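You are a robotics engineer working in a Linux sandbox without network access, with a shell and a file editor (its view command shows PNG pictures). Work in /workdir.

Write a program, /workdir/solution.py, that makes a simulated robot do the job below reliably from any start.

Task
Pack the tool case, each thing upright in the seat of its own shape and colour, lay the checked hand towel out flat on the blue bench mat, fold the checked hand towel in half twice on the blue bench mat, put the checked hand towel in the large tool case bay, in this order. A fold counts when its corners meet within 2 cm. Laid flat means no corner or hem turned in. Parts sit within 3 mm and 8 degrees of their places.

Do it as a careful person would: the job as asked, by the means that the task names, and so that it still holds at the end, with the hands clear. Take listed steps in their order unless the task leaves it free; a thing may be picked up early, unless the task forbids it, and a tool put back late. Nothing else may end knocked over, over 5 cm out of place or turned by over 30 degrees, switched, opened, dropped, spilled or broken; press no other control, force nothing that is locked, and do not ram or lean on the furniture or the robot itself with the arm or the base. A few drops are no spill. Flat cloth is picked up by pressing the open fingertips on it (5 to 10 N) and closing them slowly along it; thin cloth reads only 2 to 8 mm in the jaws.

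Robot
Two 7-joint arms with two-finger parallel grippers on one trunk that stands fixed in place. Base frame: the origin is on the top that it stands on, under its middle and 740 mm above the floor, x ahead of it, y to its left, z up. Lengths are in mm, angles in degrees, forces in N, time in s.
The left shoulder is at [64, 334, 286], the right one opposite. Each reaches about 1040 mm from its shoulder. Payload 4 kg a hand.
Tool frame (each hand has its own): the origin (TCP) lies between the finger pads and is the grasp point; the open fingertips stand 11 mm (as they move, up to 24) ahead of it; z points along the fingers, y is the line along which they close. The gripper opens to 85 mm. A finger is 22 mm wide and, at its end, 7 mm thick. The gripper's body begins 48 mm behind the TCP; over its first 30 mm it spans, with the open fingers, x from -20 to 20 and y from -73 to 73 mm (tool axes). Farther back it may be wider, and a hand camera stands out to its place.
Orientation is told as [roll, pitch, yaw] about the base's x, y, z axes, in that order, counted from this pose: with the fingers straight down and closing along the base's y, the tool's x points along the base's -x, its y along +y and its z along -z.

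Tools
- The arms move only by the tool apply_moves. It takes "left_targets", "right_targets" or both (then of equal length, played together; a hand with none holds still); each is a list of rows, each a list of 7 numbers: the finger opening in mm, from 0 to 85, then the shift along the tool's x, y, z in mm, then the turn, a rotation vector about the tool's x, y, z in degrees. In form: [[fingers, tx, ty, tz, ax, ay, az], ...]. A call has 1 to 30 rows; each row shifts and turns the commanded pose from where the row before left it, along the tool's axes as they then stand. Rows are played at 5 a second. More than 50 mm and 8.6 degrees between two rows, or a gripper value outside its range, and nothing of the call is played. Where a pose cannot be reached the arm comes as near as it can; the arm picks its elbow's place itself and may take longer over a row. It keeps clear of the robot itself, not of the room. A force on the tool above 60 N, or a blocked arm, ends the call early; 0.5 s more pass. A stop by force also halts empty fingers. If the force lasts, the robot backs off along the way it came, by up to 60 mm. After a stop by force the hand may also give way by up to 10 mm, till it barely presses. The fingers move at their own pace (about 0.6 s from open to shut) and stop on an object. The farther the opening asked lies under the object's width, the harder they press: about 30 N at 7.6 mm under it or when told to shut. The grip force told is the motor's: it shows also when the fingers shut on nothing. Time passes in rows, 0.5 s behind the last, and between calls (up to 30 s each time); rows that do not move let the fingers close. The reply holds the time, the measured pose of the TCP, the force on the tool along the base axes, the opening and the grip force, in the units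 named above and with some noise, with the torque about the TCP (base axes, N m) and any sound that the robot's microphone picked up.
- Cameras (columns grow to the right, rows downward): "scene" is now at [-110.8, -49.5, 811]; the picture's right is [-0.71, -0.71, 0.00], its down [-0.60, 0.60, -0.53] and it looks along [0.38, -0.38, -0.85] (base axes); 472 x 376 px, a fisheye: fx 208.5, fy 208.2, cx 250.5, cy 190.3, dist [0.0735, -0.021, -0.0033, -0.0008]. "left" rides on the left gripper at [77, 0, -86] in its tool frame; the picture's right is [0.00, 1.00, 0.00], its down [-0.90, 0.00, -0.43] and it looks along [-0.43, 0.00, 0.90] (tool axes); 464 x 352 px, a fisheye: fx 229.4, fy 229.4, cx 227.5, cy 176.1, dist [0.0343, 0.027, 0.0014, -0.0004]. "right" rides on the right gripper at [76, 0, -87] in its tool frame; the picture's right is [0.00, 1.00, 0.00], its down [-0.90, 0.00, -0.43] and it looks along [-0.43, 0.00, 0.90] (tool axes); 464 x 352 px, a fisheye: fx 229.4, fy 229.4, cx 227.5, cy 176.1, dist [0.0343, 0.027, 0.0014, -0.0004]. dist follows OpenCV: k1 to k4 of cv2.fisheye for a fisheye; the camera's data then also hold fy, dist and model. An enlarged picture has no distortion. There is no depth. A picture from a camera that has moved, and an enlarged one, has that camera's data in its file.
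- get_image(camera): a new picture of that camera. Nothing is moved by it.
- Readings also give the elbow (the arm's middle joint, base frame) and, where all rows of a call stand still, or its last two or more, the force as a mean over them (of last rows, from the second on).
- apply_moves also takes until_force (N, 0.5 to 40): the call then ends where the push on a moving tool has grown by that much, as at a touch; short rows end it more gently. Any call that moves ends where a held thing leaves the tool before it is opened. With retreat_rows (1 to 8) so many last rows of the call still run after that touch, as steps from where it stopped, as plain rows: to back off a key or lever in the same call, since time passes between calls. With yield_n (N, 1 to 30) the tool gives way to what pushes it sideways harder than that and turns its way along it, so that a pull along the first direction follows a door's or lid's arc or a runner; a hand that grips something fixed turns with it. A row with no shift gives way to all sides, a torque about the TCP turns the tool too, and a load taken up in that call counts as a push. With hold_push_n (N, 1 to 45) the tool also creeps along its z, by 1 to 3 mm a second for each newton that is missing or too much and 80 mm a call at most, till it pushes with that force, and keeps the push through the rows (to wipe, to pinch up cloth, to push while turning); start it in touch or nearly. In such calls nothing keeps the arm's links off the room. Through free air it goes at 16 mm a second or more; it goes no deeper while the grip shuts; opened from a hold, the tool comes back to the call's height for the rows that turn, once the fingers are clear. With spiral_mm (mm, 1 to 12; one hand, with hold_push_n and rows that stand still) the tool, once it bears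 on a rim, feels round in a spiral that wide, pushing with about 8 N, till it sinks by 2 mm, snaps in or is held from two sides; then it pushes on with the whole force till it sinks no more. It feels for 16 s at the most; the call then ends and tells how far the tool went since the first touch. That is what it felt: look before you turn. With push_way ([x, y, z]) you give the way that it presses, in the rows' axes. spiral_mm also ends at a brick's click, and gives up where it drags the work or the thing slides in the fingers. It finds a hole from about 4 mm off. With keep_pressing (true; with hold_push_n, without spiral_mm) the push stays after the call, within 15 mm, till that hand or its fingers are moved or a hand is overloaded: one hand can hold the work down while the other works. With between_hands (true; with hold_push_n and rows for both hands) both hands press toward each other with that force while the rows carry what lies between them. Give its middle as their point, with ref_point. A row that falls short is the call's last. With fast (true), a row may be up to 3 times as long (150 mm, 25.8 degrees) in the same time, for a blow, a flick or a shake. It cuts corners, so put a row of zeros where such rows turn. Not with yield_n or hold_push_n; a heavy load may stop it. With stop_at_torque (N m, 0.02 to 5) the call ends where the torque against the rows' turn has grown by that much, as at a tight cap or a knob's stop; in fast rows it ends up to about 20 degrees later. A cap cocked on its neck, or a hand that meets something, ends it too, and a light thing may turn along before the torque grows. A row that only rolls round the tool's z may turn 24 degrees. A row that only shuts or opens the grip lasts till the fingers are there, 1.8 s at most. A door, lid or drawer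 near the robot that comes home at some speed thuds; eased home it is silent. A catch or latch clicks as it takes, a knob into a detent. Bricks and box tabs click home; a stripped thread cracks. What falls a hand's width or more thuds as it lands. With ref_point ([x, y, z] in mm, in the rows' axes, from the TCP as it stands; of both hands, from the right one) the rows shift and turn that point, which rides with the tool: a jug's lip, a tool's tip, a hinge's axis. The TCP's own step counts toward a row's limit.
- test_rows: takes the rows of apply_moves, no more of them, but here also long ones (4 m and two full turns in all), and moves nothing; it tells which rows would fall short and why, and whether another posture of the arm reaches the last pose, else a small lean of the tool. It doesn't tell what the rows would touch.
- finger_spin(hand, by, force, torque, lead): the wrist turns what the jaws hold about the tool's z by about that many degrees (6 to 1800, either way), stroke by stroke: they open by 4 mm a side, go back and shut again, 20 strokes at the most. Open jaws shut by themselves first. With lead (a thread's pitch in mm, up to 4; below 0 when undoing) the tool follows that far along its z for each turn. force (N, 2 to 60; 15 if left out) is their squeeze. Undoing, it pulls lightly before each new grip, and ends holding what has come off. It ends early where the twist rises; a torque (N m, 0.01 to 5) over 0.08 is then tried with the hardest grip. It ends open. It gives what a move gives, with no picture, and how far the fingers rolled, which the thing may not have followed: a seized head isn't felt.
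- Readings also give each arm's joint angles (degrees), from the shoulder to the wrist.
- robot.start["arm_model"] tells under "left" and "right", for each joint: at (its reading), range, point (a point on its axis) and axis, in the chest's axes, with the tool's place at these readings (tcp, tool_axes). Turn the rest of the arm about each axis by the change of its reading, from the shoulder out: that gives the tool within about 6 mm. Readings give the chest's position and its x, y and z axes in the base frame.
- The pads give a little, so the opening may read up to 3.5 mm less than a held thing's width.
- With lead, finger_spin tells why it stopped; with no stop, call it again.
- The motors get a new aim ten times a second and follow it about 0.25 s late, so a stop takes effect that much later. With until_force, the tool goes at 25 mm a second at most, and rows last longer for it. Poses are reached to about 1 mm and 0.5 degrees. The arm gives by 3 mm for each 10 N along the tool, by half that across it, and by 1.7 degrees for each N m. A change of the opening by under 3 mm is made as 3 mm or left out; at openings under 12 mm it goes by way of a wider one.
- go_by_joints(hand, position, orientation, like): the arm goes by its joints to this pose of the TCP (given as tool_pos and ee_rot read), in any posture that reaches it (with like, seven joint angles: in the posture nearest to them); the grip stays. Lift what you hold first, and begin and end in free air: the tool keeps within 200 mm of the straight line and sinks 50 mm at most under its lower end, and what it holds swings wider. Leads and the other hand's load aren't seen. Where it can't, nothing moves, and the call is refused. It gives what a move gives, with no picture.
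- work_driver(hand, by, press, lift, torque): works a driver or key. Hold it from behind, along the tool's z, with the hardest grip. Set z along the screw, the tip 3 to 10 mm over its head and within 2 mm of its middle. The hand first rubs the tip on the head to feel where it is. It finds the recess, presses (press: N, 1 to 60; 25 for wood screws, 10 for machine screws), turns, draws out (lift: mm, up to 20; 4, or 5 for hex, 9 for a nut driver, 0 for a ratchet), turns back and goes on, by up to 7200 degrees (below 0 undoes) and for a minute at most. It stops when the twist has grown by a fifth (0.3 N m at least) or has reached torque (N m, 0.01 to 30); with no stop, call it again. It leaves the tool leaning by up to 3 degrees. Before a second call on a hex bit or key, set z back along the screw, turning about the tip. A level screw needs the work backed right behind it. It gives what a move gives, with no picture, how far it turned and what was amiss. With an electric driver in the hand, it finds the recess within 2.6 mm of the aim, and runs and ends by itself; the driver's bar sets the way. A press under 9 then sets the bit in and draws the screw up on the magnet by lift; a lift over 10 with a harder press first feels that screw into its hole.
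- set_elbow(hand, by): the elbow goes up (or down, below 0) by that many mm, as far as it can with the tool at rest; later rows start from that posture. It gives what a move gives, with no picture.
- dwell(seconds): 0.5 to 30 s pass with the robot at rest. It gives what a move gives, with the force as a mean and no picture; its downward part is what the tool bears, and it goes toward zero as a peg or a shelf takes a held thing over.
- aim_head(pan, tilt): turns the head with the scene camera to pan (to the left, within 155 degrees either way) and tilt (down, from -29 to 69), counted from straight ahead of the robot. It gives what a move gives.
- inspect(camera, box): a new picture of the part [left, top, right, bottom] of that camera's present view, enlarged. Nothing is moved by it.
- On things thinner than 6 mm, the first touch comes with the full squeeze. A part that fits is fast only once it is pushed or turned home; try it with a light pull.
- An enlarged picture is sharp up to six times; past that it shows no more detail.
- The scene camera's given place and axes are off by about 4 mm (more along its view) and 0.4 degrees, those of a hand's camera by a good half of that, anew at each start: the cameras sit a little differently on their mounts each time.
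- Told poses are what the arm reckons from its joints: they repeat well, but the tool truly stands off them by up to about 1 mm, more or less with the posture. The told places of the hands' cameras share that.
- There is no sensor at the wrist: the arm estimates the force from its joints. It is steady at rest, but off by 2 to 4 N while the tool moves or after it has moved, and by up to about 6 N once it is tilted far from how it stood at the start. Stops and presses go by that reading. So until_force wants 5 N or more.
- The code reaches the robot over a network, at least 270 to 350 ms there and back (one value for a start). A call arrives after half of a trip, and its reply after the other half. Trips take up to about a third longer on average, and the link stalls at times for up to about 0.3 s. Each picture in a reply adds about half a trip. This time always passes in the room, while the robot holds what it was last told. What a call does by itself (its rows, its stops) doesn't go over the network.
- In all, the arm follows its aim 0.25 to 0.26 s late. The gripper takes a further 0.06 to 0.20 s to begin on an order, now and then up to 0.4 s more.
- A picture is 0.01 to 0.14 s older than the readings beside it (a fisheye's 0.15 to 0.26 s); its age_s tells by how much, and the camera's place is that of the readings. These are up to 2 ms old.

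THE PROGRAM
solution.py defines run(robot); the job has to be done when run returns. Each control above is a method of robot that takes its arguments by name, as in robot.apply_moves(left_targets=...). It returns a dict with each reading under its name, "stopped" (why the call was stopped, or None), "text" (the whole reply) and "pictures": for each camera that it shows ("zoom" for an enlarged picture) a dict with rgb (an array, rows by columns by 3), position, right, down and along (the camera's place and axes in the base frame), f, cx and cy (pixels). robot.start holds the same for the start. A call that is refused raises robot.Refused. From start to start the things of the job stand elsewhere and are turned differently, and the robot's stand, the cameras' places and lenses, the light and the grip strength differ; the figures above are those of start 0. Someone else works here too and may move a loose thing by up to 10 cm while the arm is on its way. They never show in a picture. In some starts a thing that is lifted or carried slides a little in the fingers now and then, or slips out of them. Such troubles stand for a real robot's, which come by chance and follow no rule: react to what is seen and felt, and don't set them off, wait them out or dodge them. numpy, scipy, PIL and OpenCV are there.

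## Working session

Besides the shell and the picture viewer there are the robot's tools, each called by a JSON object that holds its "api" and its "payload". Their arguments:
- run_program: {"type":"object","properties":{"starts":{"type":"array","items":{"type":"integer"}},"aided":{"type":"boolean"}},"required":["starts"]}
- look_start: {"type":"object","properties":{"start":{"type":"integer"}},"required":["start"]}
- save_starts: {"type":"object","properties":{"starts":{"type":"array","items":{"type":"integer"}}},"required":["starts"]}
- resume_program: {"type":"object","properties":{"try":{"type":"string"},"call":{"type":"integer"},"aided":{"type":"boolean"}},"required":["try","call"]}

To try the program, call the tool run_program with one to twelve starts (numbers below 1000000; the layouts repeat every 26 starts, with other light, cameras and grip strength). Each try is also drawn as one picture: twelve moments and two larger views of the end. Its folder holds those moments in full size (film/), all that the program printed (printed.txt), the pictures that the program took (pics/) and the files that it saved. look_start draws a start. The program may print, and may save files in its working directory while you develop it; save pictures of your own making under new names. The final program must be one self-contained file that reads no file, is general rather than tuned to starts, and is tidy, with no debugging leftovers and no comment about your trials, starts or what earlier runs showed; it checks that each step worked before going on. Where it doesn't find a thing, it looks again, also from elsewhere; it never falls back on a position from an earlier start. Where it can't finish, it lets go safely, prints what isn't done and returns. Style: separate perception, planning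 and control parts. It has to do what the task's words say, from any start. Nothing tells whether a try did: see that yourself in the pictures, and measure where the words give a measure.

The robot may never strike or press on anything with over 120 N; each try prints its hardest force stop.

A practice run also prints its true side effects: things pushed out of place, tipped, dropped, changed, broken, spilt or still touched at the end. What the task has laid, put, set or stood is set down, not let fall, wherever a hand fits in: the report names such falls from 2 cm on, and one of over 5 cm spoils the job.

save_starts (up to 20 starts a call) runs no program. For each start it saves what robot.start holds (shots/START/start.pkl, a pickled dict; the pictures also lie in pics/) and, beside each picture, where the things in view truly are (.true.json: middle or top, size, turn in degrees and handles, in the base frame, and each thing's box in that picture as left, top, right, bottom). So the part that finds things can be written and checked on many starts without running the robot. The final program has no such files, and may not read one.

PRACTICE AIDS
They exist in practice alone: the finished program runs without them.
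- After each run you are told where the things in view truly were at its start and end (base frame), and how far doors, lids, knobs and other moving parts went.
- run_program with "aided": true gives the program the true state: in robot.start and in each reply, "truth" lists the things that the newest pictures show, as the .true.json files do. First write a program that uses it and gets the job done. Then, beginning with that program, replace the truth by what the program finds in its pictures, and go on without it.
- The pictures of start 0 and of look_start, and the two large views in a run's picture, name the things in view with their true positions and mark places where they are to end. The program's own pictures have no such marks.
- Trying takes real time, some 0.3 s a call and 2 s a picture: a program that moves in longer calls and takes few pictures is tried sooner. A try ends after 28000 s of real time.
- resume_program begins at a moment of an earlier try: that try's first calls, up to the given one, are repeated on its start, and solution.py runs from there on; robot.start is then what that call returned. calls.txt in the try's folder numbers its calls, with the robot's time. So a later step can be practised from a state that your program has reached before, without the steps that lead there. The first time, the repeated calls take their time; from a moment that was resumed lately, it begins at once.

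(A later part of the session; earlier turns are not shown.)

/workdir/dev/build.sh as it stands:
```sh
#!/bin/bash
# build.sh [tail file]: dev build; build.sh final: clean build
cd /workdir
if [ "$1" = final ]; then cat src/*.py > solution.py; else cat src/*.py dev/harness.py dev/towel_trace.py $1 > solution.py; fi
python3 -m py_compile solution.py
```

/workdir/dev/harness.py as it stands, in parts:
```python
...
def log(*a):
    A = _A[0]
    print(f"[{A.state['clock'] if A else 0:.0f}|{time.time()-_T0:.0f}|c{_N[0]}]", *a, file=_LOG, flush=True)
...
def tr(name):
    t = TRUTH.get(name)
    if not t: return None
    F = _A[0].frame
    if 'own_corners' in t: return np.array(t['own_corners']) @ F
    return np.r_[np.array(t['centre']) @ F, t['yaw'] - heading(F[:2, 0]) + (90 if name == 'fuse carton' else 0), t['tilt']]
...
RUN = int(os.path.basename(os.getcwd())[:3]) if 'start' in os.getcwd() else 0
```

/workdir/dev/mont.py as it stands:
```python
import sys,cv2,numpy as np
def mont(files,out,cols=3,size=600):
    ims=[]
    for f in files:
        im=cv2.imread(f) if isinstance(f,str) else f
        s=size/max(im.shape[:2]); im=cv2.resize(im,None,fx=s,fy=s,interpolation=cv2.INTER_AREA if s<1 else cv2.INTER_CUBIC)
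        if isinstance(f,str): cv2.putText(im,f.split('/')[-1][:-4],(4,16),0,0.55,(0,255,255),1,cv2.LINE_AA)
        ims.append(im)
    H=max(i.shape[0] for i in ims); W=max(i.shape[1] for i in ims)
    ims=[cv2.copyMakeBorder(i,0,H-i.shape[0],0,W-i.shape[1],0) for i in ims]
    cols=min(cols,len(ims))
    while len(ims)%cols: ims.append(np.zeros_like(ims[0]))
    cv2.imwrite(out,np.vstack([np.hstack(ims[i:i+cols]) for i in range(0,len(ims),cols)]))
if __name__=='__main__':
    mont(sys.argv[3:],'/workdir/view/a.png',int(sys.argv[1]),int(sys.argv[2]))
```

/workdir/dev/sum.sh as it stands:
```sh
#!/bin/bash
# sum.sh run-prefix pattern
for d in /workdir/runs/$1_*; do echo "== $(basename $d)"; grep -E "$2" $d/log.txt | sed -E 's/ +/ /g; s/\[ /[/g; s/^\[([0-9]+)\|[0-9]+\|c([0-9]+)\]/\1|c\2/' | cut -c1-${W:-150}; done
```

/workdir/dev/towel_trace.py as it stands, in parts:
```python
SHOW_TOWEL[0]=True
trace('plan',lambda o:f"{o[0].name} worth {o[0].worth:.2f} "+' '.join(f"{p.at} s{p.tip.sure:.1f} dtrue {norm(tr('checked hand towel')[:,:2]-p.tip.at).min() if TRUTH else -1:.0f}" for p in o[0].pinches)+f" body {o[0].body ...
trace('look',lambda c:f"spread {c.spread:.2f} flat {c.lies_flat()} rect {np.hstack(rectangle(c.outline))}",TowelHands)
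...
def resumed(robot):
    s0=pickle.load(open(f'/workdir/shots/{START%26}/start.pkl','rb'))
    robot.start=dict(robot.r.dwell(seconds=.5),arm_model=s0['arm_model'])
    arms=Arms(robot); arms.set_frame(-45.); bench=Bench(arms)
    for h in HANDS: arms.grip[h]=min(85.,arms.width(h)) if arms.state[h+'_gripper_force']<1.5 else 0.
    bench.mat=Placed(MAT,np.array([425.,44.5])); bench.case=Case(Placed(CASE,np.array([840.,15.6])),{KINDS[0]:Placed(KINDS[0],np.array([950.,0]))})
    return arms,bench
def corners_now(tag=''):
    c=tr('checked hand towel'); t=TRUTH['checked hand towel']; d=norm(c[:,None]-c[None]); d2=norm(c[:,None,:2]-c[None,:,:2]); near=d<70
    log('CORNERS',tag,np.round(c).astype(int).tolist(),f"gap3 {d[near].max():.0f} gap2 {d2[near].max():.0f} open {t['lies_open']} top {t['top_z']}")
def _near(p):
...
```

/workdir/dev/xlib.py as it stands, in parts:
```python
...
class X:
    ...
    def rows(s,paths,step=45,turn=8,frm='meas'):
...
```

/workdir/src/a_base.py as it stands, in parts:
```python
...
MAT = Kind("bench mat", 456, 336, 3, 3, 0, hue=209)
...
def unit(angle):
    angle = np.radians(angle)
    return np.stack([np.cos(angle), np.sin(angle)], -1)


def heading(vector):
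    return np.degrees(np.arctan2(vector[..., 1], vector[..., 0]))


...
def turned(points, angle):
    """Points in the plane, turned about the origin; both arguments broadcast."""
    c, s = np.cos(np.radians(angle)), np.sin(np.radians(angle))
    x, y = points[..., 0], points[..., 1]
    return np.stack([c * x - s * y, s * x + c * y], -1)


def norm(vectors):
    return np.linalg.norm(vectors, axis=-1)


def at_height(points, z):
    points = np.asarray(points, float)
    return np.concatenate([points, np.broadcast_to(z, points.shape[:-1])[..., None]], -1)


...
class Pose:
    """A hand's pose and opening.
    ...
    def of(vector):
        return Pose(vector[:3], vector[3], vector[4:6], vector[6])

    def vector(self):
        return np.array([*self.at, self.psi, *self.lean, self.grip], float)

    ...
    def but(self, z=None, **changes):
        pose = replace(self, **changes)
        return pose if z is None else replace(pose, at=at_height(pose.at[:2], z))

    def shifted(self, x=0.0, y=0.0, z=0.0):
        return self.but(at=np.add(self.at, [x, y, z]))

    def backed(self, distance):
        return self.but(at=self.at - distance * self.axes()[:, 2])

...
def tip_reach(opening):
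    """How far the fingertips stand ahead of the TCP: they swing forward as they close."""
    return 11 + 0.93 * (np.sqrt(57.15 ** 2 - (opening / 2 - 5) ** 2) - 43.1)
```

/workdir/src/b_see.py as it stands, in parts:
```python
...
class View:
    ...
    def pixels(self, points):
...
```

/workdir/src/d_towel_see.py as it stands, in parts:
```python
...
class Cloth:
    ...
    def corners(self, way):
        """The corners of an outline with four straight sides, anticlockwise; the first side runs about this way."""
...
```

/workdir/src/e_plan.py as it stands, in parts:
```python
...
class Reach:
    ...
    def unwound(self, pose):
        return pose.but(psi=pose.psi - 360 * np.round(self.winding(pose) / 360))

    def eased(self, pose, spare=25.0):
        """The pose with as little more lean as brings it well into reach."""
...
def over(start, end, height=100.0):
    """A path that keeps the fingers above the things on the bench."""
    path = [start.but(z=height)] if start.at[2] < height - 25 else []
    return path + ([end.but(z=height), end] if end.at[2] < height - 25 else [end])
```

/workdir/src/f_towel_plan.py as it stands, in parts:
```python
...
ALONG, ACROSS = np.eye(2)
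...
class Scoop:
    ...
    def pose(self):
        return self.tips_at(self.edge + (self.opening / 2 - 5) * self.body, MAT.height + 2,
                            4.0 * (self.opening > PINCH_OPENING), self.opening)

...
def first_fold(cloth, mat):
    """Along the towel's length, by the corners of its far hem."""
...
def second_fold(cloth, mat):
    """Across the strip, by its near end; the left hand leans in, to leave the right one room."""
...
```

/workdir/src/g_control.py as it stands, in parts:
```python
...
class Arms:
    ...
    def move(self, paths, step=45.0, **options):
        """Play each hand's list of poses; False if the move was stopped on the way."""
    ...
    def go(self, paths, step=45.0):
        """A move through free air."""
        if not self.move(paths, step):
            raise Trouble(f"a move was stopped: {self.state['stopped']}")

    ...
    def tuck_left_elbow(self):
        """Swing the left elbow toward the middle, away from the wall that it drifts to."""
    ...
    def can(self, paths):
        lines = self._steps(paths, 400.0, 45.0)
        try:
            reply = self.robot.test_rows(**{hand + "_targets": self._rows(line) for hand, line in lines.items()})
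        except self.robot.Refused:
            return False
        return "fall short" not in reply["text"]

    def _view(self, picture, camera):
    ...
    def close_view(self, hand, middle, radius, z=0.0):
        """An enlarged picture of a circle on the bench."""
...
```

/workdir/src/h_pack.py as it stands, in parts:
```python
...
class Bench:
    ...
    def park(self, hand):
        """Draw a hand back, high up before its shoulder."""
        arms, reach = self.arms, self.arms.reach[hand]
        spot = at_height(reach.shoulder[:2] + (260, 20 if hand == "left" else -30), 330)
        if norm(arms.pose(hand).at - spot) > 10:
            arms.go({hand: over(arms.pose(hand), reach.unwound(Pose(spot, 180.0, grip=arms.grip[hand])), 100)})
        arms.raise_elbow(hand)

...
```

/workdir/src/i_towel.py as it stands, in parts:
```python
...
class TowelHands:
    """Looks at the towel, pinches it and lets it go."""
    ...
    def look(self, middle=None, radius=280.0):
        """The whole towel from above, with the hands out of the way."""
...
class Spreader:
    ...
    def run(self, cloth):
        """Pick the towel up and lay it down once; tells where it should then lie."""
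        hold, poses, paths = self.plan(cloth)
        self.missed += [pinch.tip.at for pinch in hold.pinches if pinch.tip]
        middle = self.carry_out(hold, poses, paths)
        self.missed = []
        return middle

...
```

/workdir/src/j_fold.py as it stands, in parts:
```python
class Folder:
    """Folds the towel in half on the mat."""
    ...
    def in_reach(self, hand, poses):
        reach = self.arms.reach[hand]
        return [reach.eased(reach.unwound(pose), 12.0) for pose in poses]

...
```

View /workdir/view/a.png

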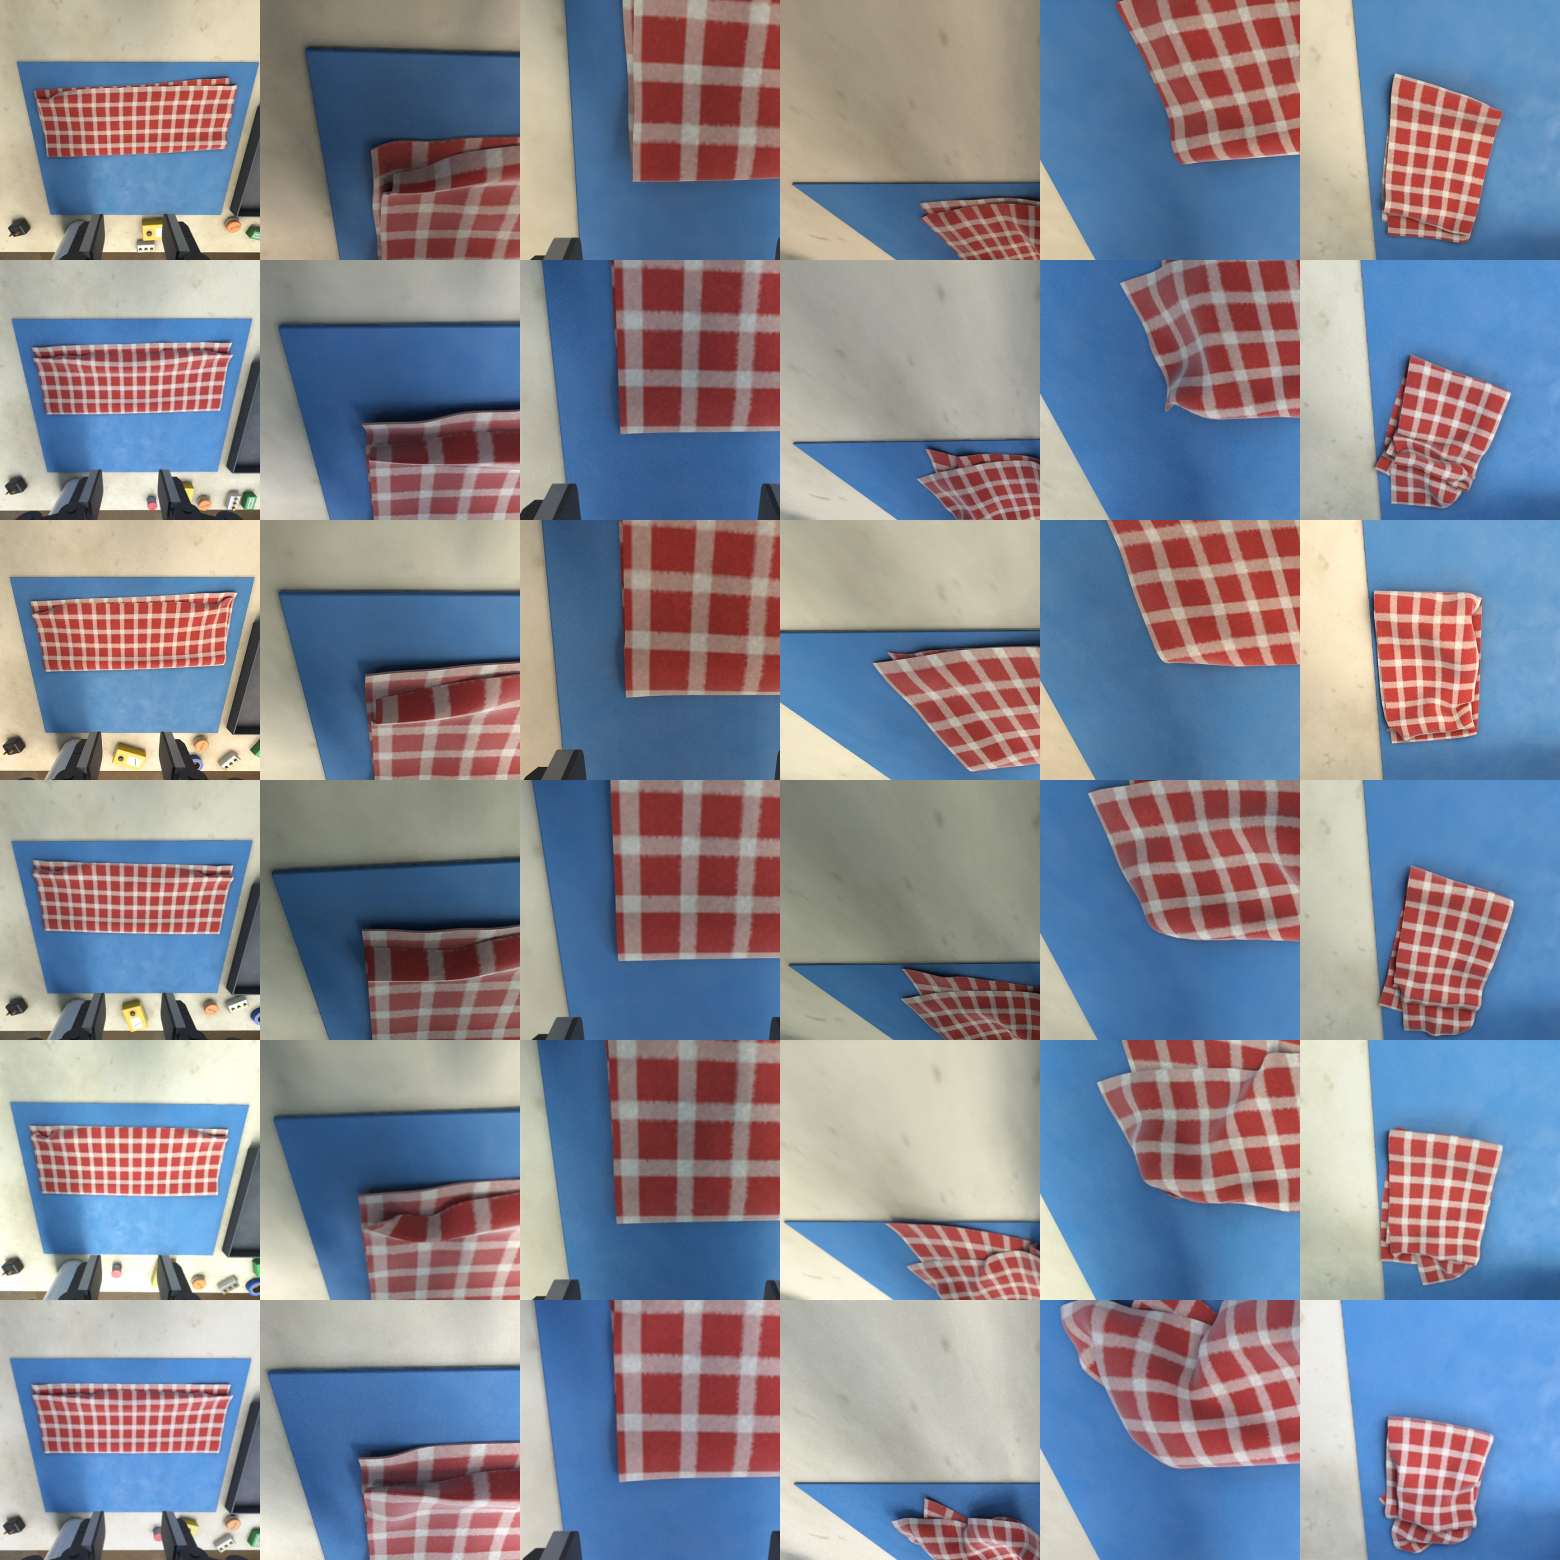

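```bash
cd /workdir; grep -n "^def " dev/xfold.py; sed -n '/^def side_view/,/^def /p' dev/xfold.py; cat dev/towel_trace.py | head -3 | cut -c1-200; grep -o 'top [0-9.]*' <(grep 'step2 True' runs/074_*/log.txt) | tr '\n' ' '
```

```text
1:def snap(arms,tag,at=None,r=130,z=10):
6:def mfold(H,pinches,ends,trailing,drop,tag,snaps=True):
18:def edge_pose(H,h,p,body,lean,flip=0):
21:def scoop(H,poses,inward,share=1.,f=7):
30:def unscoop(H,hands,outward,extra,press):
37:def efold(H,pinches,ends,body,L,tag,lean=0,share=0,flip=0,back=22,extra=0,press=0,look=None):
67:def leaned(H,h,at,psi,lean,o,z):
70:def tipped(at,z,psi,lean):
72:def offs(tag,t,r):
75:def hanglay(H,C,psi,floor,pitch,back,extra,tag,ang=33,hang=235,low=8):
85:def straightlay(H,C,psi,t,floor,back,extra,tag,hang=180,low=8,jog=0):
93:def tipview(arms,h,tag):
95:def edge_at(H,h,at,body,z=7.):
97:def scoop_pose(H,h,edge,body,psi,o,out,lean,side=0.):
100:def scoop2(H,poses,body,f=7,views=False,share=1.):
115:def jaw(tip,psi,lean,o,side):
119:def arch(H,h,edge,body,psi,o,g,lean=3,f=8):
124:def turnover(H,h,tip,t,psi,L,lean0,lean1,end,tag,o=50):
138:def from_axes(at,z,y,o,h,arms):
143:def push_case(H):
145:def rolled(H,h,tip,t,lean,roll,o):
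150:def carry(H,h,tip,t,lean0,lean1,end,tag,arc=.72):
160:def unscoop2(H,hands,outward,o,press=4):
167:def efold2(H,hands,ends,body,L,o,tag):
182:def stow(H,h,body0,body1,far,L,o,tag,floor=5):
192:def side_view(H,at,psi,r=110,z=10):
def side_view(H,at,psi,r=110,z=10):
    arms=H.arms; p=Pose(at_height(at,z)-190*np.r_[unit(psi)*np.sin(np.radians(48)),-np.cos(np.radians(48))],psi+180,38*unit(psi),85)
    p=arms.reach['right'].unwound(Pose(at_height(at-150*unit(psi),95),psi,30*unit(psi),85))
    if arms.can({'right':over(arms.pose('right'),p)}): arms.go({'right':over(arms.pose('right'),p)}); arms.close_view('right',at,r,z)
SHOW_TOWEL[0]=True
trace('plan',lambda o:f"{o[0].name} worth {o[0].worth:.2f} "+' '.join(f"{p.at} s{p.tip.sure:.1f} dtrue {norm(tr('checked hand towel')[:,:2]-p.tip.at).min() if TRUTH else -1:.0f}" for p in o[0].pinches
trace('look',lambda c:f"spread {c.spread:.2f} flat {c.lies_flat()} rect {np.hstack(rectangle(c.outline))}",TowelHands)
top 22.0 top 23.0 top 23.0 top 24.0 top 23.0 top 24.0 top 23.0 top 23.0 
```

```bash
cd /workdir; python3 - <<'E'
s=open('dev/towel_trace.py').read()
s=s.replace("""for p in o[0].pinches)""","""for p in o[0].pinches if p.tip)""")
s=s.replace("""def corners_now(tag=''):
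""","""def corners_now(tag=''):
    if not TRUTH: return log('CORNERS',tag)
""")
s+='''
def side_view(H,at,psi,r=110,z=10,h='right'):
    arms=H.arms
    p=arms.reach[h].unwound(Pose(at_height(at-150*unit(psi),95),psi,30*unit(psi),85))
    if arms.can({h:over(arms.pose(h),p)}): arms.go({h:over(arms.pose(h),p)}); arms.close_view(h,at,r,z)
def pairs(tag,body):
    """offset of the upper corner from the lower one: outward, sideways(+u or +v), dz"""
    c=tr('checked hand towel'); d=norm(c[:,None]-c[None])+np.eye(4)*999; o=[]
    for i in np.argsort(c[:,0]):
        j=np.argmin(d[i])
        if (i,j) not in o and (j,i) not in o: o.append((i,j))
    log('PAIRS',tag,[(int(i),int(j),np.round(c[i]).astype(int).tolist(),np.round(c[j]-c[i]).astype(int).tolist()) for i,j in o],'top',TRUTH['checked hand towel']['top_z'])
'''
open('dev/towel_trace.py','w').write(s)
E
cat > dev/x1.py <<'E'
V=[dict(o=40,back=36,press=3),dict(o=28,back=24,press=3),dict(drop=30),dict(o=40,back=0,press=3)][(RUN-75)%4]
def unscoop(s,scoops):
    arms=s.arms; rows={}
    if 'drop' in V:
        arms.go({h:[arms.pose(h).shifted(z=V['drop']-10)] for h in scoops})
        arms.go({h:[arms.pose(h).but(grip=60)]*2 for h in scoops})
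    else:
        for h,sc in scoops.items():
            p=arms.pose(h).but(lean=-8*sc.body).shifted(*(3.4*sc.body))
            r=[p]*5+[p.shifted(*(sc.body*(g-4)/2)).but(grip=g) for g in (*np.linspace(14,V['o'],4),V['o'])]
            rows[h]=r
        arms.move(rows,hold_push_n=V['press'],keep_pressing=True)
        for h,sc in scoops.items(): arms.close_view(h,sc.corner,60)
        pairs('in',None)
        if V['back']: arms.move({h:[arms.pose(h).shifted(*(-sc.body*V['back']))]*2 for h,sc in scoops.items()},8.,hold_push_n=V['press'])
    arms.go({h:[arms.pose(h).shifted(z=30),arms.pose(h).backed(100)] for h in scoops},25.)
    for h,sc in scoops.items(): arms.close_view(h,sc.corner,60)
    pairs('out',None)
Folder.unscoop=unscoop
def pat(H,spots,psi,o=70,f=8):
    arms=H.arms
    P={h:arms.reach[h].eased(arms.reach[h].unwound(Pose(at_height(a,MAT.height+tip_reach(o)+6),psi,grip=o)),12) for h,a in spots.items()}
    arms.go({h:over(arms.pose(h),p.shifted(z=30),60) if 0 else [p.shifted(z=35)] for h,p in P.items()})
    arms.move({h:[p.shifted(z=-4)] for h,p in P.items()},8.,until_force=f)
    arms.go({h:[p.shifted(z=35)] for h,p in P.items()})
def dev(robot):
    arms,bench=resumed(robot); H=TowelHands(bench); F=Folder(H)
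    c=H.look(np.array([425.,50]),220)
    m=F.run(first_fold(c,bench.mat))
    if RUN%4==3:
        c=H.look(m,220); q=c.corners(ALONG); side_view(H,(q[1]+q[2])/2,180,90); pairs('before',None)
        w=unit(heading(q[1]-q[0])); n=turned(w,90)
        arms.go({'right':[arms.reach['right'].unwound(Pose(at_height(q[1],130),270.))]}); arms.tuck_left_elbow()
        for a,b in ((50,240),(150,340)): pat(H,{'left':q[0]+a*w+8*n,'right':q[0]+b*w+8*n},270.); arms.close_view('right',q[0]+b*w,100); pairs('pat',None)
        bench.park('left'); side_view(H,(q[1]+q[2])/2,180,90); pairs('after',None)
    c=H.look(m,220); corners_now('end')
E
dev/build.sh dev/x1.py
```

```text
(no output)
```

{"api": "resume_program", "payload": {"try": "074_start7", "call": 137, "aided": true}}

```text
start 7: the program ran to its end; ended at 385 s after 69 calls; force stops 0; side effects: none; picture: runs/075_start7/film.png
truly, at the start (base frame, mm): solder reel middle [269.0, -480.0, 15.0], turned -136.0 degrees; signal finder middle [169.0, -443.0, 17.0], turned 62.0 degrees; flux tin middle [335.0, -571.0, 11.0], turned 112.0 degrees; aerial splitter middle [393.0, -614.0, 14.0], turned 162.0 degrees; fuse carton middle [249.0, -544.0, 12.0], turned 48.0 degrees; tape roll middle [420.0, -700.0, 10.0], turned -11.0 degrees; meter battery middle [503.0, -800.0, 9.0], turned 165.0 degrees; power adaptor middle [588.0, -827.0, 23.0], turned 51.0 degrees; checked hand towel middle [713.0, -225.0, 22.0], its own corners [[693.0, -289.0, 1.0], [576.0, -203.0, 2.0], [685.0, -142.0, 8.0], [827.0, -214.0, 1.0]], 27% lying open; blue bench mat top [332.0, -269.0, 3.0], turned -45.0 degrees; large tool case bay top [552.0, -530.0, 5.0], turned -45.0 degrees; tool case middle [605.0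, -583.0, 18.0], turned -45.0 degrees
truly, at the end (base frame, mm): solder reel middle [269.0, -480.0, 15.0], turned -136.0 degrees; signal finder middle [169.0, -443.0, 17.0], turned 62.0 degrees; flux tin middle [335.0, -571.0, 11.0], turned 112.0 degrees; aerial splitter middle [393.0, -614.0, 14.0], turned 162.0 degrees; fuse carton middle [249.0, -544.0, 12.0], turned 48.0 degrees; tape roll middle [420.0, -700.0, 10.0], turned -11.0 degrees; meter battery middle [503.0, -800.0, 9.0], turned 165.0 degrees; power adaptor middle [588.0, -827.0, 23.0], turned 51.0 degrees; checked hand towel middle [385.0, -219.0, 6.0], its own corners [[304.0, -28.0, 8.0], [289.0, -40.0, 6.0], [556.0, -319.0, 8.0], [565.0, -312.0, 10.0]], 51% lying open; blue bench mat top [332.0, -269.0, 3.0], turned -45.0 degrees; large tool case bay top [552.0, -530.0, 5.0], turned -45.0 degrees
```

{"api": "resume_program", "payload": {"try": "074_start7", "call": 137, "aided": true}}

```text
start 7: the program ran to its end; ended at 338 s after 43 calls; force stops 0; side effects: none; picture: runs/076_start7/film.png
truly, at the start (base frame, mm): solder reel middle [269.0, -480.0, 15.0], turned -136.0 degrees; signal finder middle [169.0, -443.0, 17.0], turned 62.0 degrees; flux tin middle [335.0, -571.0, 11.0], turned 112.0 degrees; aerial splitter middle [393.0, -614.0, 14.0], turned 162.0 degrees; fuse carton middle [249.0, -544.0, 12.0], turned 48.0 degrees; tape roll middle [420.0, -700.0, 10.0], turned -11.0 degrees; meter battery middle [503.0, -800.0, 9.0], turned 165.0 degrees; power adaptor middle [588.0, -827.0, 23.0], turned 51.0 degrees; checked hand towel middle [713.0, -225.0, 22.0], its own corners [[693.0, -289.0, 1.0], [576.0, -203.0, 2.0], [685.0, -142.0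, 8.0], [827.0, -214.0, 1.0]], 27% lying open; blue bench mat top [332.0, -269.0, 3.0], turned -45.0 degrees; large tool case bay top [552.0, -530.0, 5.0], turned -45.0 degrees; tool case middle [605.0, -583.0, 18.0], turned -45.0 degrees
truly, at the end (base frame, mm): solder reel middle [269.0, -480.0, 15.0], turned -136.0 degrees; signal finder middle [169.0, -443.0, 17.0], turned 62.0 degrees; flux tin middle [335.0, -571.0, 11.0], turned 112.0 degrees; aerial splitter middle [393.0, -614.0, 14.0], turned 162.0 degrees; fuse carton middle [249.0, -544.0, 12.0], turned 48.0 degrees; tape roll middle [420.0, -700.0, 10.0], turned -11.0 degrees; meter battery middle [503.0, -800.0, 9.0], turned 165.0 degrees; power adaptor middle [588.0, -827.0, 23.0], turned 51.0 degrees; checked hand towel middle [386.0, -215.0, 6.0], its own corners [[307.0, -22.0, 6.0], [295.0, -34.0, 7.0], [555.0, -325.0, 8.0], [564.0, -316.0, 9.0]], 52% lying open; blue bench mat top [332.0, -269.0, 3.0], turned -45.0 degrees; large tool case bay top [552.0, -530.0, 5.0], turned -45.0 degrees
```

{"api": "resume_program", "payload": {"try": "074_start7", "call": 137, "aided": true}}

```text
start 7: the program ran to its end; ended at 332 s after 38 calls; force stops 0; side effects: none; picture: runs/077_start7/film.png
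truly, at the start (base frame, mm): solder reel middle [269.0, -480.0, 15.0], turned -136.0 degrees; signal finder middle [169.0, -443.0, 17.0], turned 62.0 degrees; flux tin middle [335.0, -571.0, 11.0], turned 112.0 degrees; aerial splitter middle [393.0, -614.0, 14.0], turned 162.0 degrees; fuse carton middle [249.0, -544.0, 12.0], turned 48.0 degrees; tape roll middle [420.0, -700.0, 10.0], turned -11.0 degrees; meter battery middle [503.0, -800.0, 9.0], turned 165.0 degrees; power adaptor middle [588.0, -827.0, 23.0], turned 51.0 degrees; checked hand towel middle [713.0, -225.0, 22.0], its own corners [[693.0, -289.0, 1.0], [576.0, -203.0, 2.0], [685.0, -142.0, 8.0], [827.0, -214.0, 1.0]], 27% lying open; blue bench mat top [332.0, -269.0, 3.0], turned -45.0 degrees; large tool case bay top [552.0, -530.0, 5.0], turned -45.0 degrees; tool case middle [605.0, -583.0, 18.0], turned -45.0 degrees
truly, at the end (base frame, mm): solder reel middle [269.0, -480.0, 15.0], turned -136.0 degrees; signal finder middle [169.0, -443.0, 17.0], turned 62.0 degrees; flux tin middle [335.0, -571.0, 11.0], turned 112.0 degrees; aerial splitter middle [393.0, -614.0, 14.0], turned 162.0 degrees; fuse carton middle [249.0, -544.0, 12.0], turned 48.0 degrees; tape roll middle [420.0, -700.0, 10.0], turned -11.0 degrees; meter battery middle [503.0, -800.0, 9.0], turned 165.0 degrees; power adaptor middle [588.0, -827.0, 23.0], turned 51.0 degrees; checked hand towel middle [382.0, -218.0, 7.0], its own corners [[285.0, -36.0, 6.0], [288.0, -34.0, 4.0], [565.0, -309.0, 11.0], [562.0, -314.0, 6.0]], 50% lying open; blue bench mat top [332.0, -269.0, 3.0], turned -45.0 degrees; large tool case bay top [552.0, -530.0, 5.0], turned -45.0 degrees
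```

```bash
cd /workdir; for r in 075 076 077; do W=170 dev/sum.sh $r 'PAIRS|Error|Trouble'; done; python3 dev/mont.py 5 320 $(ls runs/075_start7/pics/*zoom.png | tail -10) $(ls runs/076_start7/pics/*zoom.png | tail -5) $(ls runs/077_start7/pics/*zoom.png | tail -3)
```

```text
== 075_start7
319|c30 PAIRS in [(1, 0, [229, 148, 5], [1, 21, 2]), (2, 3, [619, 129, 7], [6, 13, 3])] top 22.0
327|c36 PAIRS out [(1, 0, [233, 176, 6], [2, 19, 2]), (2, 3, [619, 168, 8], [1, 11, 2])] top 23.0
344|c46 PAIRS before [(1, 0, [233, 176, 6], [2, 19, 2]), (2, 3, [619, 168, 8], [1, 11, 2])] top 23.0
357|c52 PAIRS pat [(1, 0, [233, 176, 6], [2, 19, 2]), (2, 3, [619, 168, 8], [1, 11, 2])] top 23.0
364|c57 PAIRS pat [(1, 0, [233, 176, 6], [2, 19, 2]), (2, 3, [619, 168, 8], [1, 11, 2])] top 23.0
376|c63 PAIRS after [(1, 0, [233, 176, 6], [2, 19, 2]), (2, 3, [619, 168, 8], [1, 11, 2])] top 23.0
== 076_start7
319|c30 PAIRS in [(0, 1, [228, 179, 7], [1, -26, -1]), (2, 3, [622, 136, 5], [0, 21, 1])] top 22.0
328|c36 PAIRS out [(1, 0, [233, 185, 7], [0, 17, -1]), (2, 3, [622, 163, 8], [0, 13, 1])] top 23.0
== 077_start7
323|c32 PAIRS out [(0, 1, [227, 176, 6], [1, 4, -2]), (2, 3, [618, 181, 11], [1, -6, -5])] top 23.0
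```

View /workdir/view/a.png

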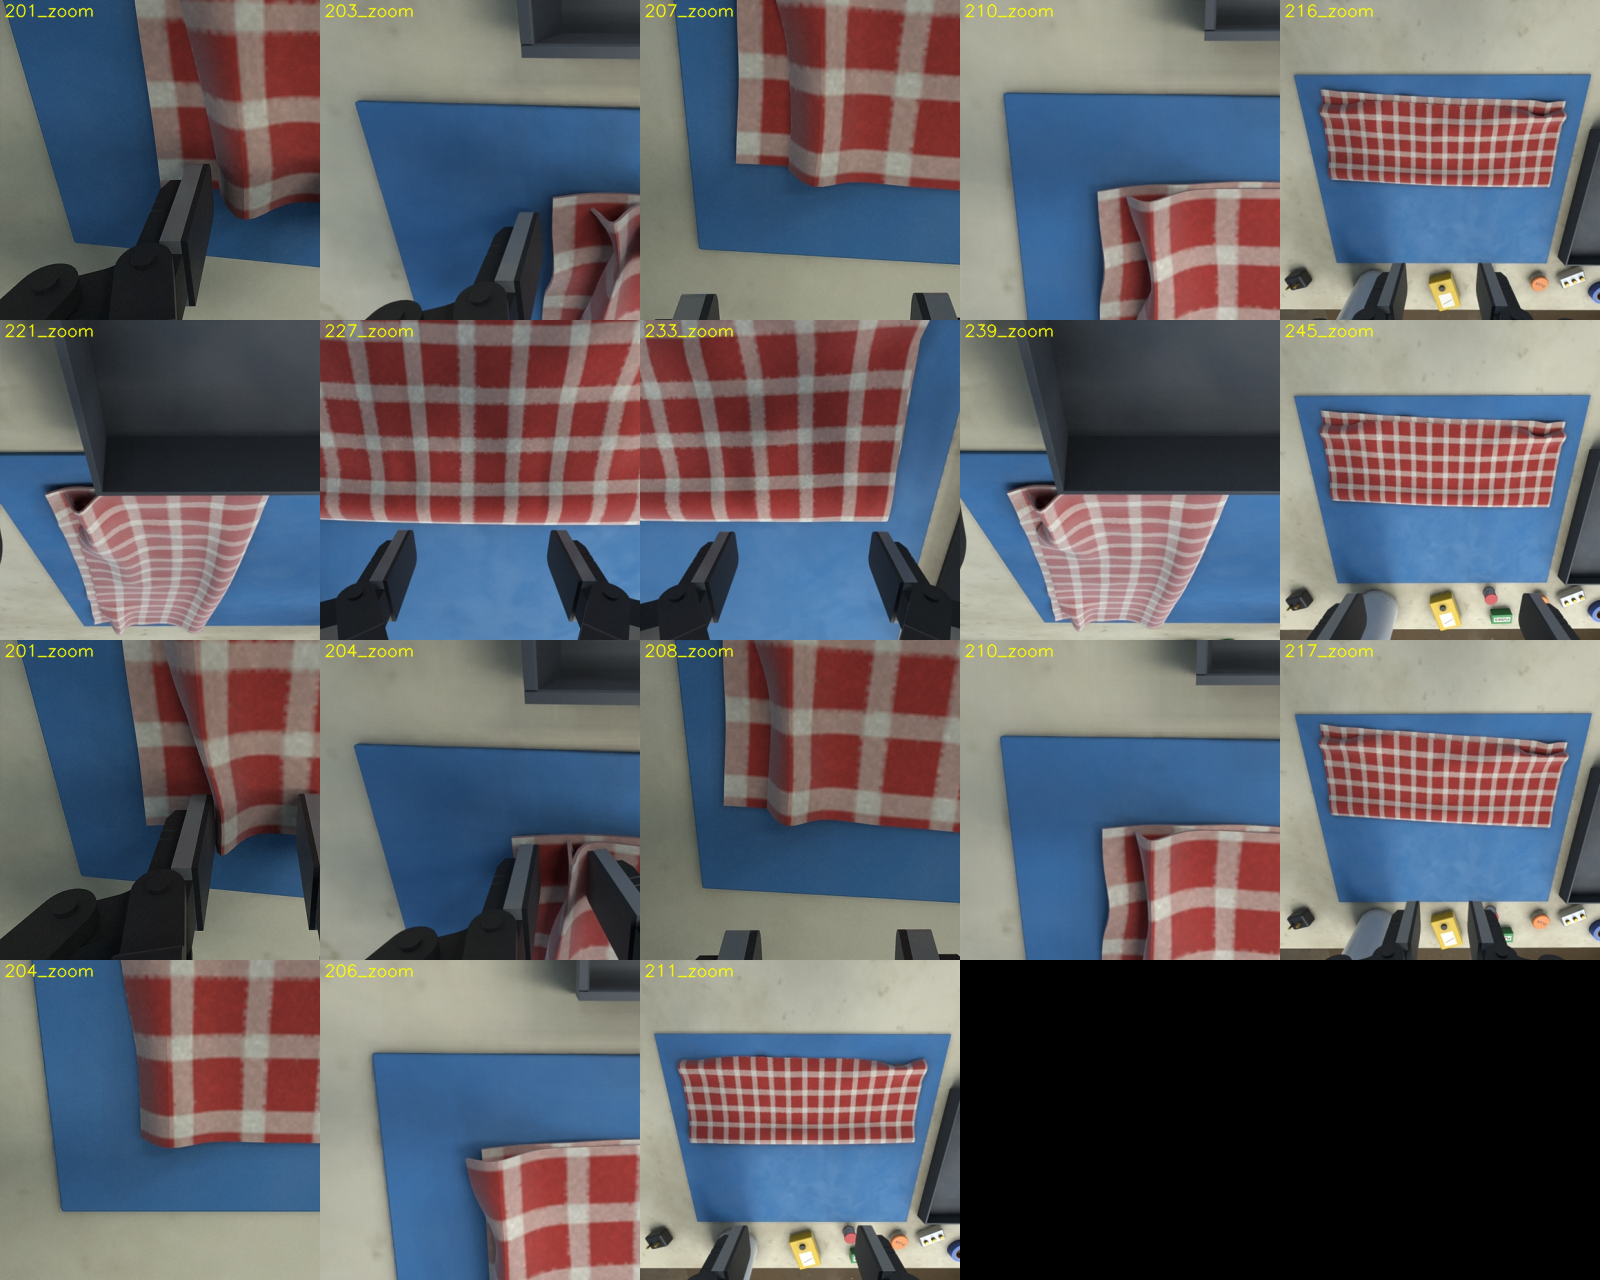

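```bash
cd /workdir; cat >> dev/towel_trace.py <<'E'
def scene_snap(arms,at,r=130,z=10):
    if not hasattr(arms,'sv'): arms.sv=arms._view(arms.robot.get_image(camera='scene')['pictures']['scene'],'scene')
    px=arms.sv.pixels(at_height(at+r*unit(np.arange(0,360,45.)),z)); c=px.mean(0); s=max(np.ptp(px,axis=0).max(),60)/2
    arms.robot.inspect(camera='scene',box=[int(x) for x in (*(c-s),*(c+s))])
def pat(H,spots,psi,o=70,f=8):
    arms=H.arms
    P={h:arms.reach[h].eased(arms.reach[h].unwound(Pose(at_height(a,MAT.height+tip_reach(o)+6),psi,grip=o)),12) for h,a in spots.items()}
    arms.go({h:[p.shifted(z=35)] for h,p in P.items()})
    arms.move({h:[p.shifted(z=-4)] for h,p in P.items()},8.,until_force=f)
    arms.go({h:[p.shifted(z=35)] for h,p in P.items()})
def profile(H,at):
    arms=H.arms; p=arms.reach['left'].unwound(Pose(at_height(at-[55,0],110),0.,30*ALONG,85))
    if arms.can({'left':[p]}): arms.go({'left':[p]}); arms.close_view('left',at,75,10)
E
cat > dev/x1.py <<'E'
def unscoop(s,scoops):
    arms=s.arms
    arms.go({h:[arms.pose(h).shifted(z=25)] for h in scoops})
    arms.go({h:[arms.pose(h).but(grip=70)]*2 for h in scoops})
    arms.go({h:[arms.pose(h).shifted(z=30),arms.pose(h).backed(100)] for h in scoops},25.)
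    for h,sc in scoops.items(): arms.close_view(h,sc.corner,60)
    corners_now('out')
Folder.unscoop=unscoop
_fo=Folder.follow
def _follow(s,paths,step):
    if len(paths['right'])==1:
        a={h:s.arms.pose(h) for h in paths}
        for k in (.25,.5):
            _fo(s,{h:[Pose.of(a[h].vector()*(1-k)+k*s.in_reach(h,p)[0].vector())] for h,p in paths.items()},step); scene_snap(s.arms,np.array([340.,110]),130,40); corners_now(f'f{k}')
    _fo(s,paths,step); scene_snap(s.arms,np.array([340.,110]),130,40); corners_now('f')
Folder.follow=_follow
def dev(robot):
    arms,bench=resumed(robot); H=TowelHands(bench); F=Folder(H)
    c=H.look(np.array([425.,110]),220); q=c.corners(ALONG); profile(H,(q[0]+q[3])/2)
    if RUN%2:
        w=unit(heading(q[1]-q[0])); n=turned(w,90)
        arms.go({'right':[arms.reach['right'].unwound(Pose(at_height(q[1],130),270.))]}); arms.tuck_left_elbow()
        for a,b in ((45,245),(145,345)): pat(H,{'left':q[0]+a*w+6*n,'right':q[0]+b*w+6*n},270.,55)
        profile(H,(q[0]+q[3])/2); c=H.look(np.array([425.,110]),220); corners_now('patted')
    c=H.look(F.run(second_fold(c,bench.mat)),140); corners_now('end')
E
dev/build.sh dev/x1.py; tail -2 runs/077_start7/calls.txt | cut -c1-100
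```

```text
174 331.4 s dwell
175 331.8 s inspect
```

{"api": "resume_program", "payload": {"try": "077_start7", "call": 175, "aided": true}}

```text
start 7: the program ran to its end; ended at 355 s after 15 calls; force stops 1, the hardest at 61 N; side effects: none; picture: runs/078_start7/film.png
truly, at the start (base frame, mm): solder reel middle [269.0, -480.0, 15.0], turned -136.0 degrees; signal finder middle [169.0, -443.0, 17.0], turned 62.0 degrees; flux tin middle [335.0, -571.0, 11.0], turned 112.0 degrees; aerial splitter middle [393.0, -614.0, 14.0], turned 162.0 degrees; fuse carton middle [249.0, -544.0, 12.0], turned 48.0 degrees; tape roll middle [420.0, -700.0, 10.0], turned -11.0 degrees; meter battery middle [503.0, -800.0, 9.0], turned 165.0 degrees; power adaptor middle [588.0, -827.0, 23.0], turned 51.0 degrees; checked hand towel middle [713.0, -225.0, 22.0], its own corners [[693.0, -289.0, 1.0], [576.0, -203.0, 2.0], [685.0, -142.0, 8.0], [827.0, -214.0, 1.0]], 27% lying open; blue bench mat top [332.0, -269.0, 3.0], turned -45.0 degrees; large tool case bay top [552.0, -530.0, 5.0], turned -45.0 degrees; tool case middle [605.0, -583.0, 18.0], turned -45.0 degrees
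truly, at the end (base frame, mm): solder reel middle [269.0, -480.0, 15.0], turned -136.0 degrees; signal finder middle [169.0, -443.0, 17.0], turned 62.0 degrees; flux tin middle [335.0, -571.0, 11.0], turned 112.0 degrees; aerial splitter middle [393.0, -614.0, 14.0], turned 162.0 degrees; fuse carton middle [249.0, -544.0, 12.0], turned 48.0 degrees; tape roll middle [420.0, -700.0, 10.0], turned -11.0 degrees; power adaptor middle [588.0, -827.0, 23.0], turned 51.0 degrees; checked hand towel middle [382.0, -218.0, 7.0], its own corners [[285.0, -36.0, 6.0], [288.0, -34.0, 4.0], [565.0, -309.0, 11.0], [562.0, -314.0, 6.0]], 50% lying open; blue bench mat top [332.0, -269.0, 3.0], turned -45.0 degrees; large tool case bay top [552.0, -530.0, 5.0], turned -45.0 degrees; lamp starter middle [-7.0, -78.0, 17.0], turned -45.0 degrees; phone charger middle [-35.0, -191.0, 24.0], turned -30.0 degrees; fan capacitor middle [-131.0, -117.0, 25.0], turned -45.0 degrees; blue t-shirt middle [-140.0, 128.0, 22.0], its own corners (two of the hem, then the upper outer ends) [[-159.0, 76.0, 3.0], [-141.0, 135.0, 2.0], [-73.0, 108.0, 1.0], [-252.0, 179.0, 2.0]], the middle of its top edge [-133.0, 185.0, 2.0], 22% lying open
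ssed its limit at 61 N (the readings are from after the stop) (hand on the other arm); the commanded pose is now the measured one
```

{"api": "resume_program", "payload": {"try": "077_start7", "call": 175, "aided": true}}

```text
start 7: the program ran to its end; ended at 470 s after 74 calls; force stops 0; side effects: none; picture: runs/079_start7/film.png
truly, at the start (base frame, mm): solder reel middle [269.0, -480.0, 15.0], turned -136.0 degrees; signal finder middle [169.0, -443.0, 17.0], turned 62.0 degrees; flux tin middle [335.0, -571.0, 11.0], turned 112.0 degrees; aerial splitter middle [393.0, -614.0, 14.0], turned 162.0 degrees; fuse carton middle [249.0, -544.0, 12.0], turned 48.0 degrees; tape roll middle [420.0, -700.0, 10.0], turned -11.0 degrees; meter battery middle [503.0, -800.0, 9.0], turned 165.0 degrees; power adaptor middle [588.0, -827.0, 23.0], turned 51.0 degrees; checked hand towel middle [713.0, -225.0, 22.0], its own corners [[693.0, -289.0, 1.0], [576.0, -203.0, 2.0], [685.0, -142.0, 8.0], [827.0, -214.0, 1.0]], 27% lying open; blue bench mat top [332.0, -269.0, 3.0], turned -45.0 degrees; large tool case bay top [552.0, -530.0, 5.0], turned -45.0 degrees; tool case middle [605.0, -583.0, 18.0], turned -45.0 degrees
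truly, at the end (base frame, mm): solder reel middle [269.0, -480.0, 15.0], turned -136.0 degrees; signal finder middle [169.0, -443.0, 17.0], turned 62.0 degrees; flux tin middle [335.0, -571.0, 11.0], turned 112.0 degrees; aerial splitter middle [393.0, -614.0, 14.0], turned 162.0 degrees; fuse carton middle [249.0, -544.0, 12.0], turned 48.0 degrees; tape roll middle [420.0, -700.0, 10.0], turned -11.0 degrees; power adaptor middle [588.0, -827.0, 23.0], turned 51.0 degrees; checked hand towel middle [385.0, -181.0, 8.0], its own corners [[379.0, -93.0, 8.0], [367.0, -70.0, 5.0], [395.0, -79.0, 4.0], [367.0, -71.0, 4.0]], 26% lying open; blue bench mat top [332.0, -269.0, 3.0], turned -45.0 degrees; large tool case bay top [552.0, -530.0, 5.0], turned -45.0 degrees
```

```bash
cd /workdir; for r in 078 079; do W=150 dev/sum.sh $r 'CORN|PINCHED|cannot|Error|Trouble'; done; python3 dev/mont.py 6 265 $(ls runs/078_start7/pics/*zoom.png | tail -14 | sed '3,4d;9,10d') $(ls runs/079_start7/pics/*zoom.png | tail -16| sed '1d;3,5d;10,11d')
```

```text
== 078_start7
 raise Trouble(f"a move was stopped: {self.state['stopped']}")
<run_path>.Trouble: a move was stopped: stopped in row 9 (left hand): the force on the tool passed its limit at 61 N (the readings are from after the 
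== 079_start7
395|c30 CORNERS patted [[228, 175, 5], [230, 179, 4], [619, 177, 6], [620, 176, 5]] gap3 4 gap2 4 open 0.52 top 18.0
429|c46 PINCHED [(4.1, 7.9), (11.2, 25.4)] [(4.1, 7.9), (11.2, 25.5)]
434|c49 CORNERS f [[274, 180, 375], [287, 185, 397], [303, 221, 42], [293, 209, 42]] gap3 26 gap2 16 open 0.05 top 413.0
437|c51 CORNERS f0.25 [[335, 178, 316], [346, 184, 339], [336, 224, 4], [308, 209, 4]] gap3 32 gap2 32 open 0.09 top 355.0
439|c53 CORNERS f0.5 [[396, 178, 258], [406, 184, 281], [335, 223, 4], [308, 209, 4]] gap3 30 gap2 30 open 0.16 top 298.0
443|c55 CORNERS f [[517, 177, 142], [525, 183, 166], [335, 223, 4], [311, 209, 4]] gap3 28 gap2 28 open 0.31 top 182.0
451|c61 CORNERS f [[339, 197, 7], [353, 209, 24], [336, 224, 4], [310, 209, 4]] gap3 48 gap2 43 open 0.27 top 41.0
460|c68 CORNERS out [[334, 202, 8], [309, 210, 5], [335, 223, 4], [310, 209, 4]] gap3 29 gap2 29 open 0.26 top 32.0
469|c73 CORNERS end [[334, 202, 8], [309, 210, 5], [335, 223, 4], [310, 209, 4]] gap3 29 gap2 29 open 0.26 top 32.0
```

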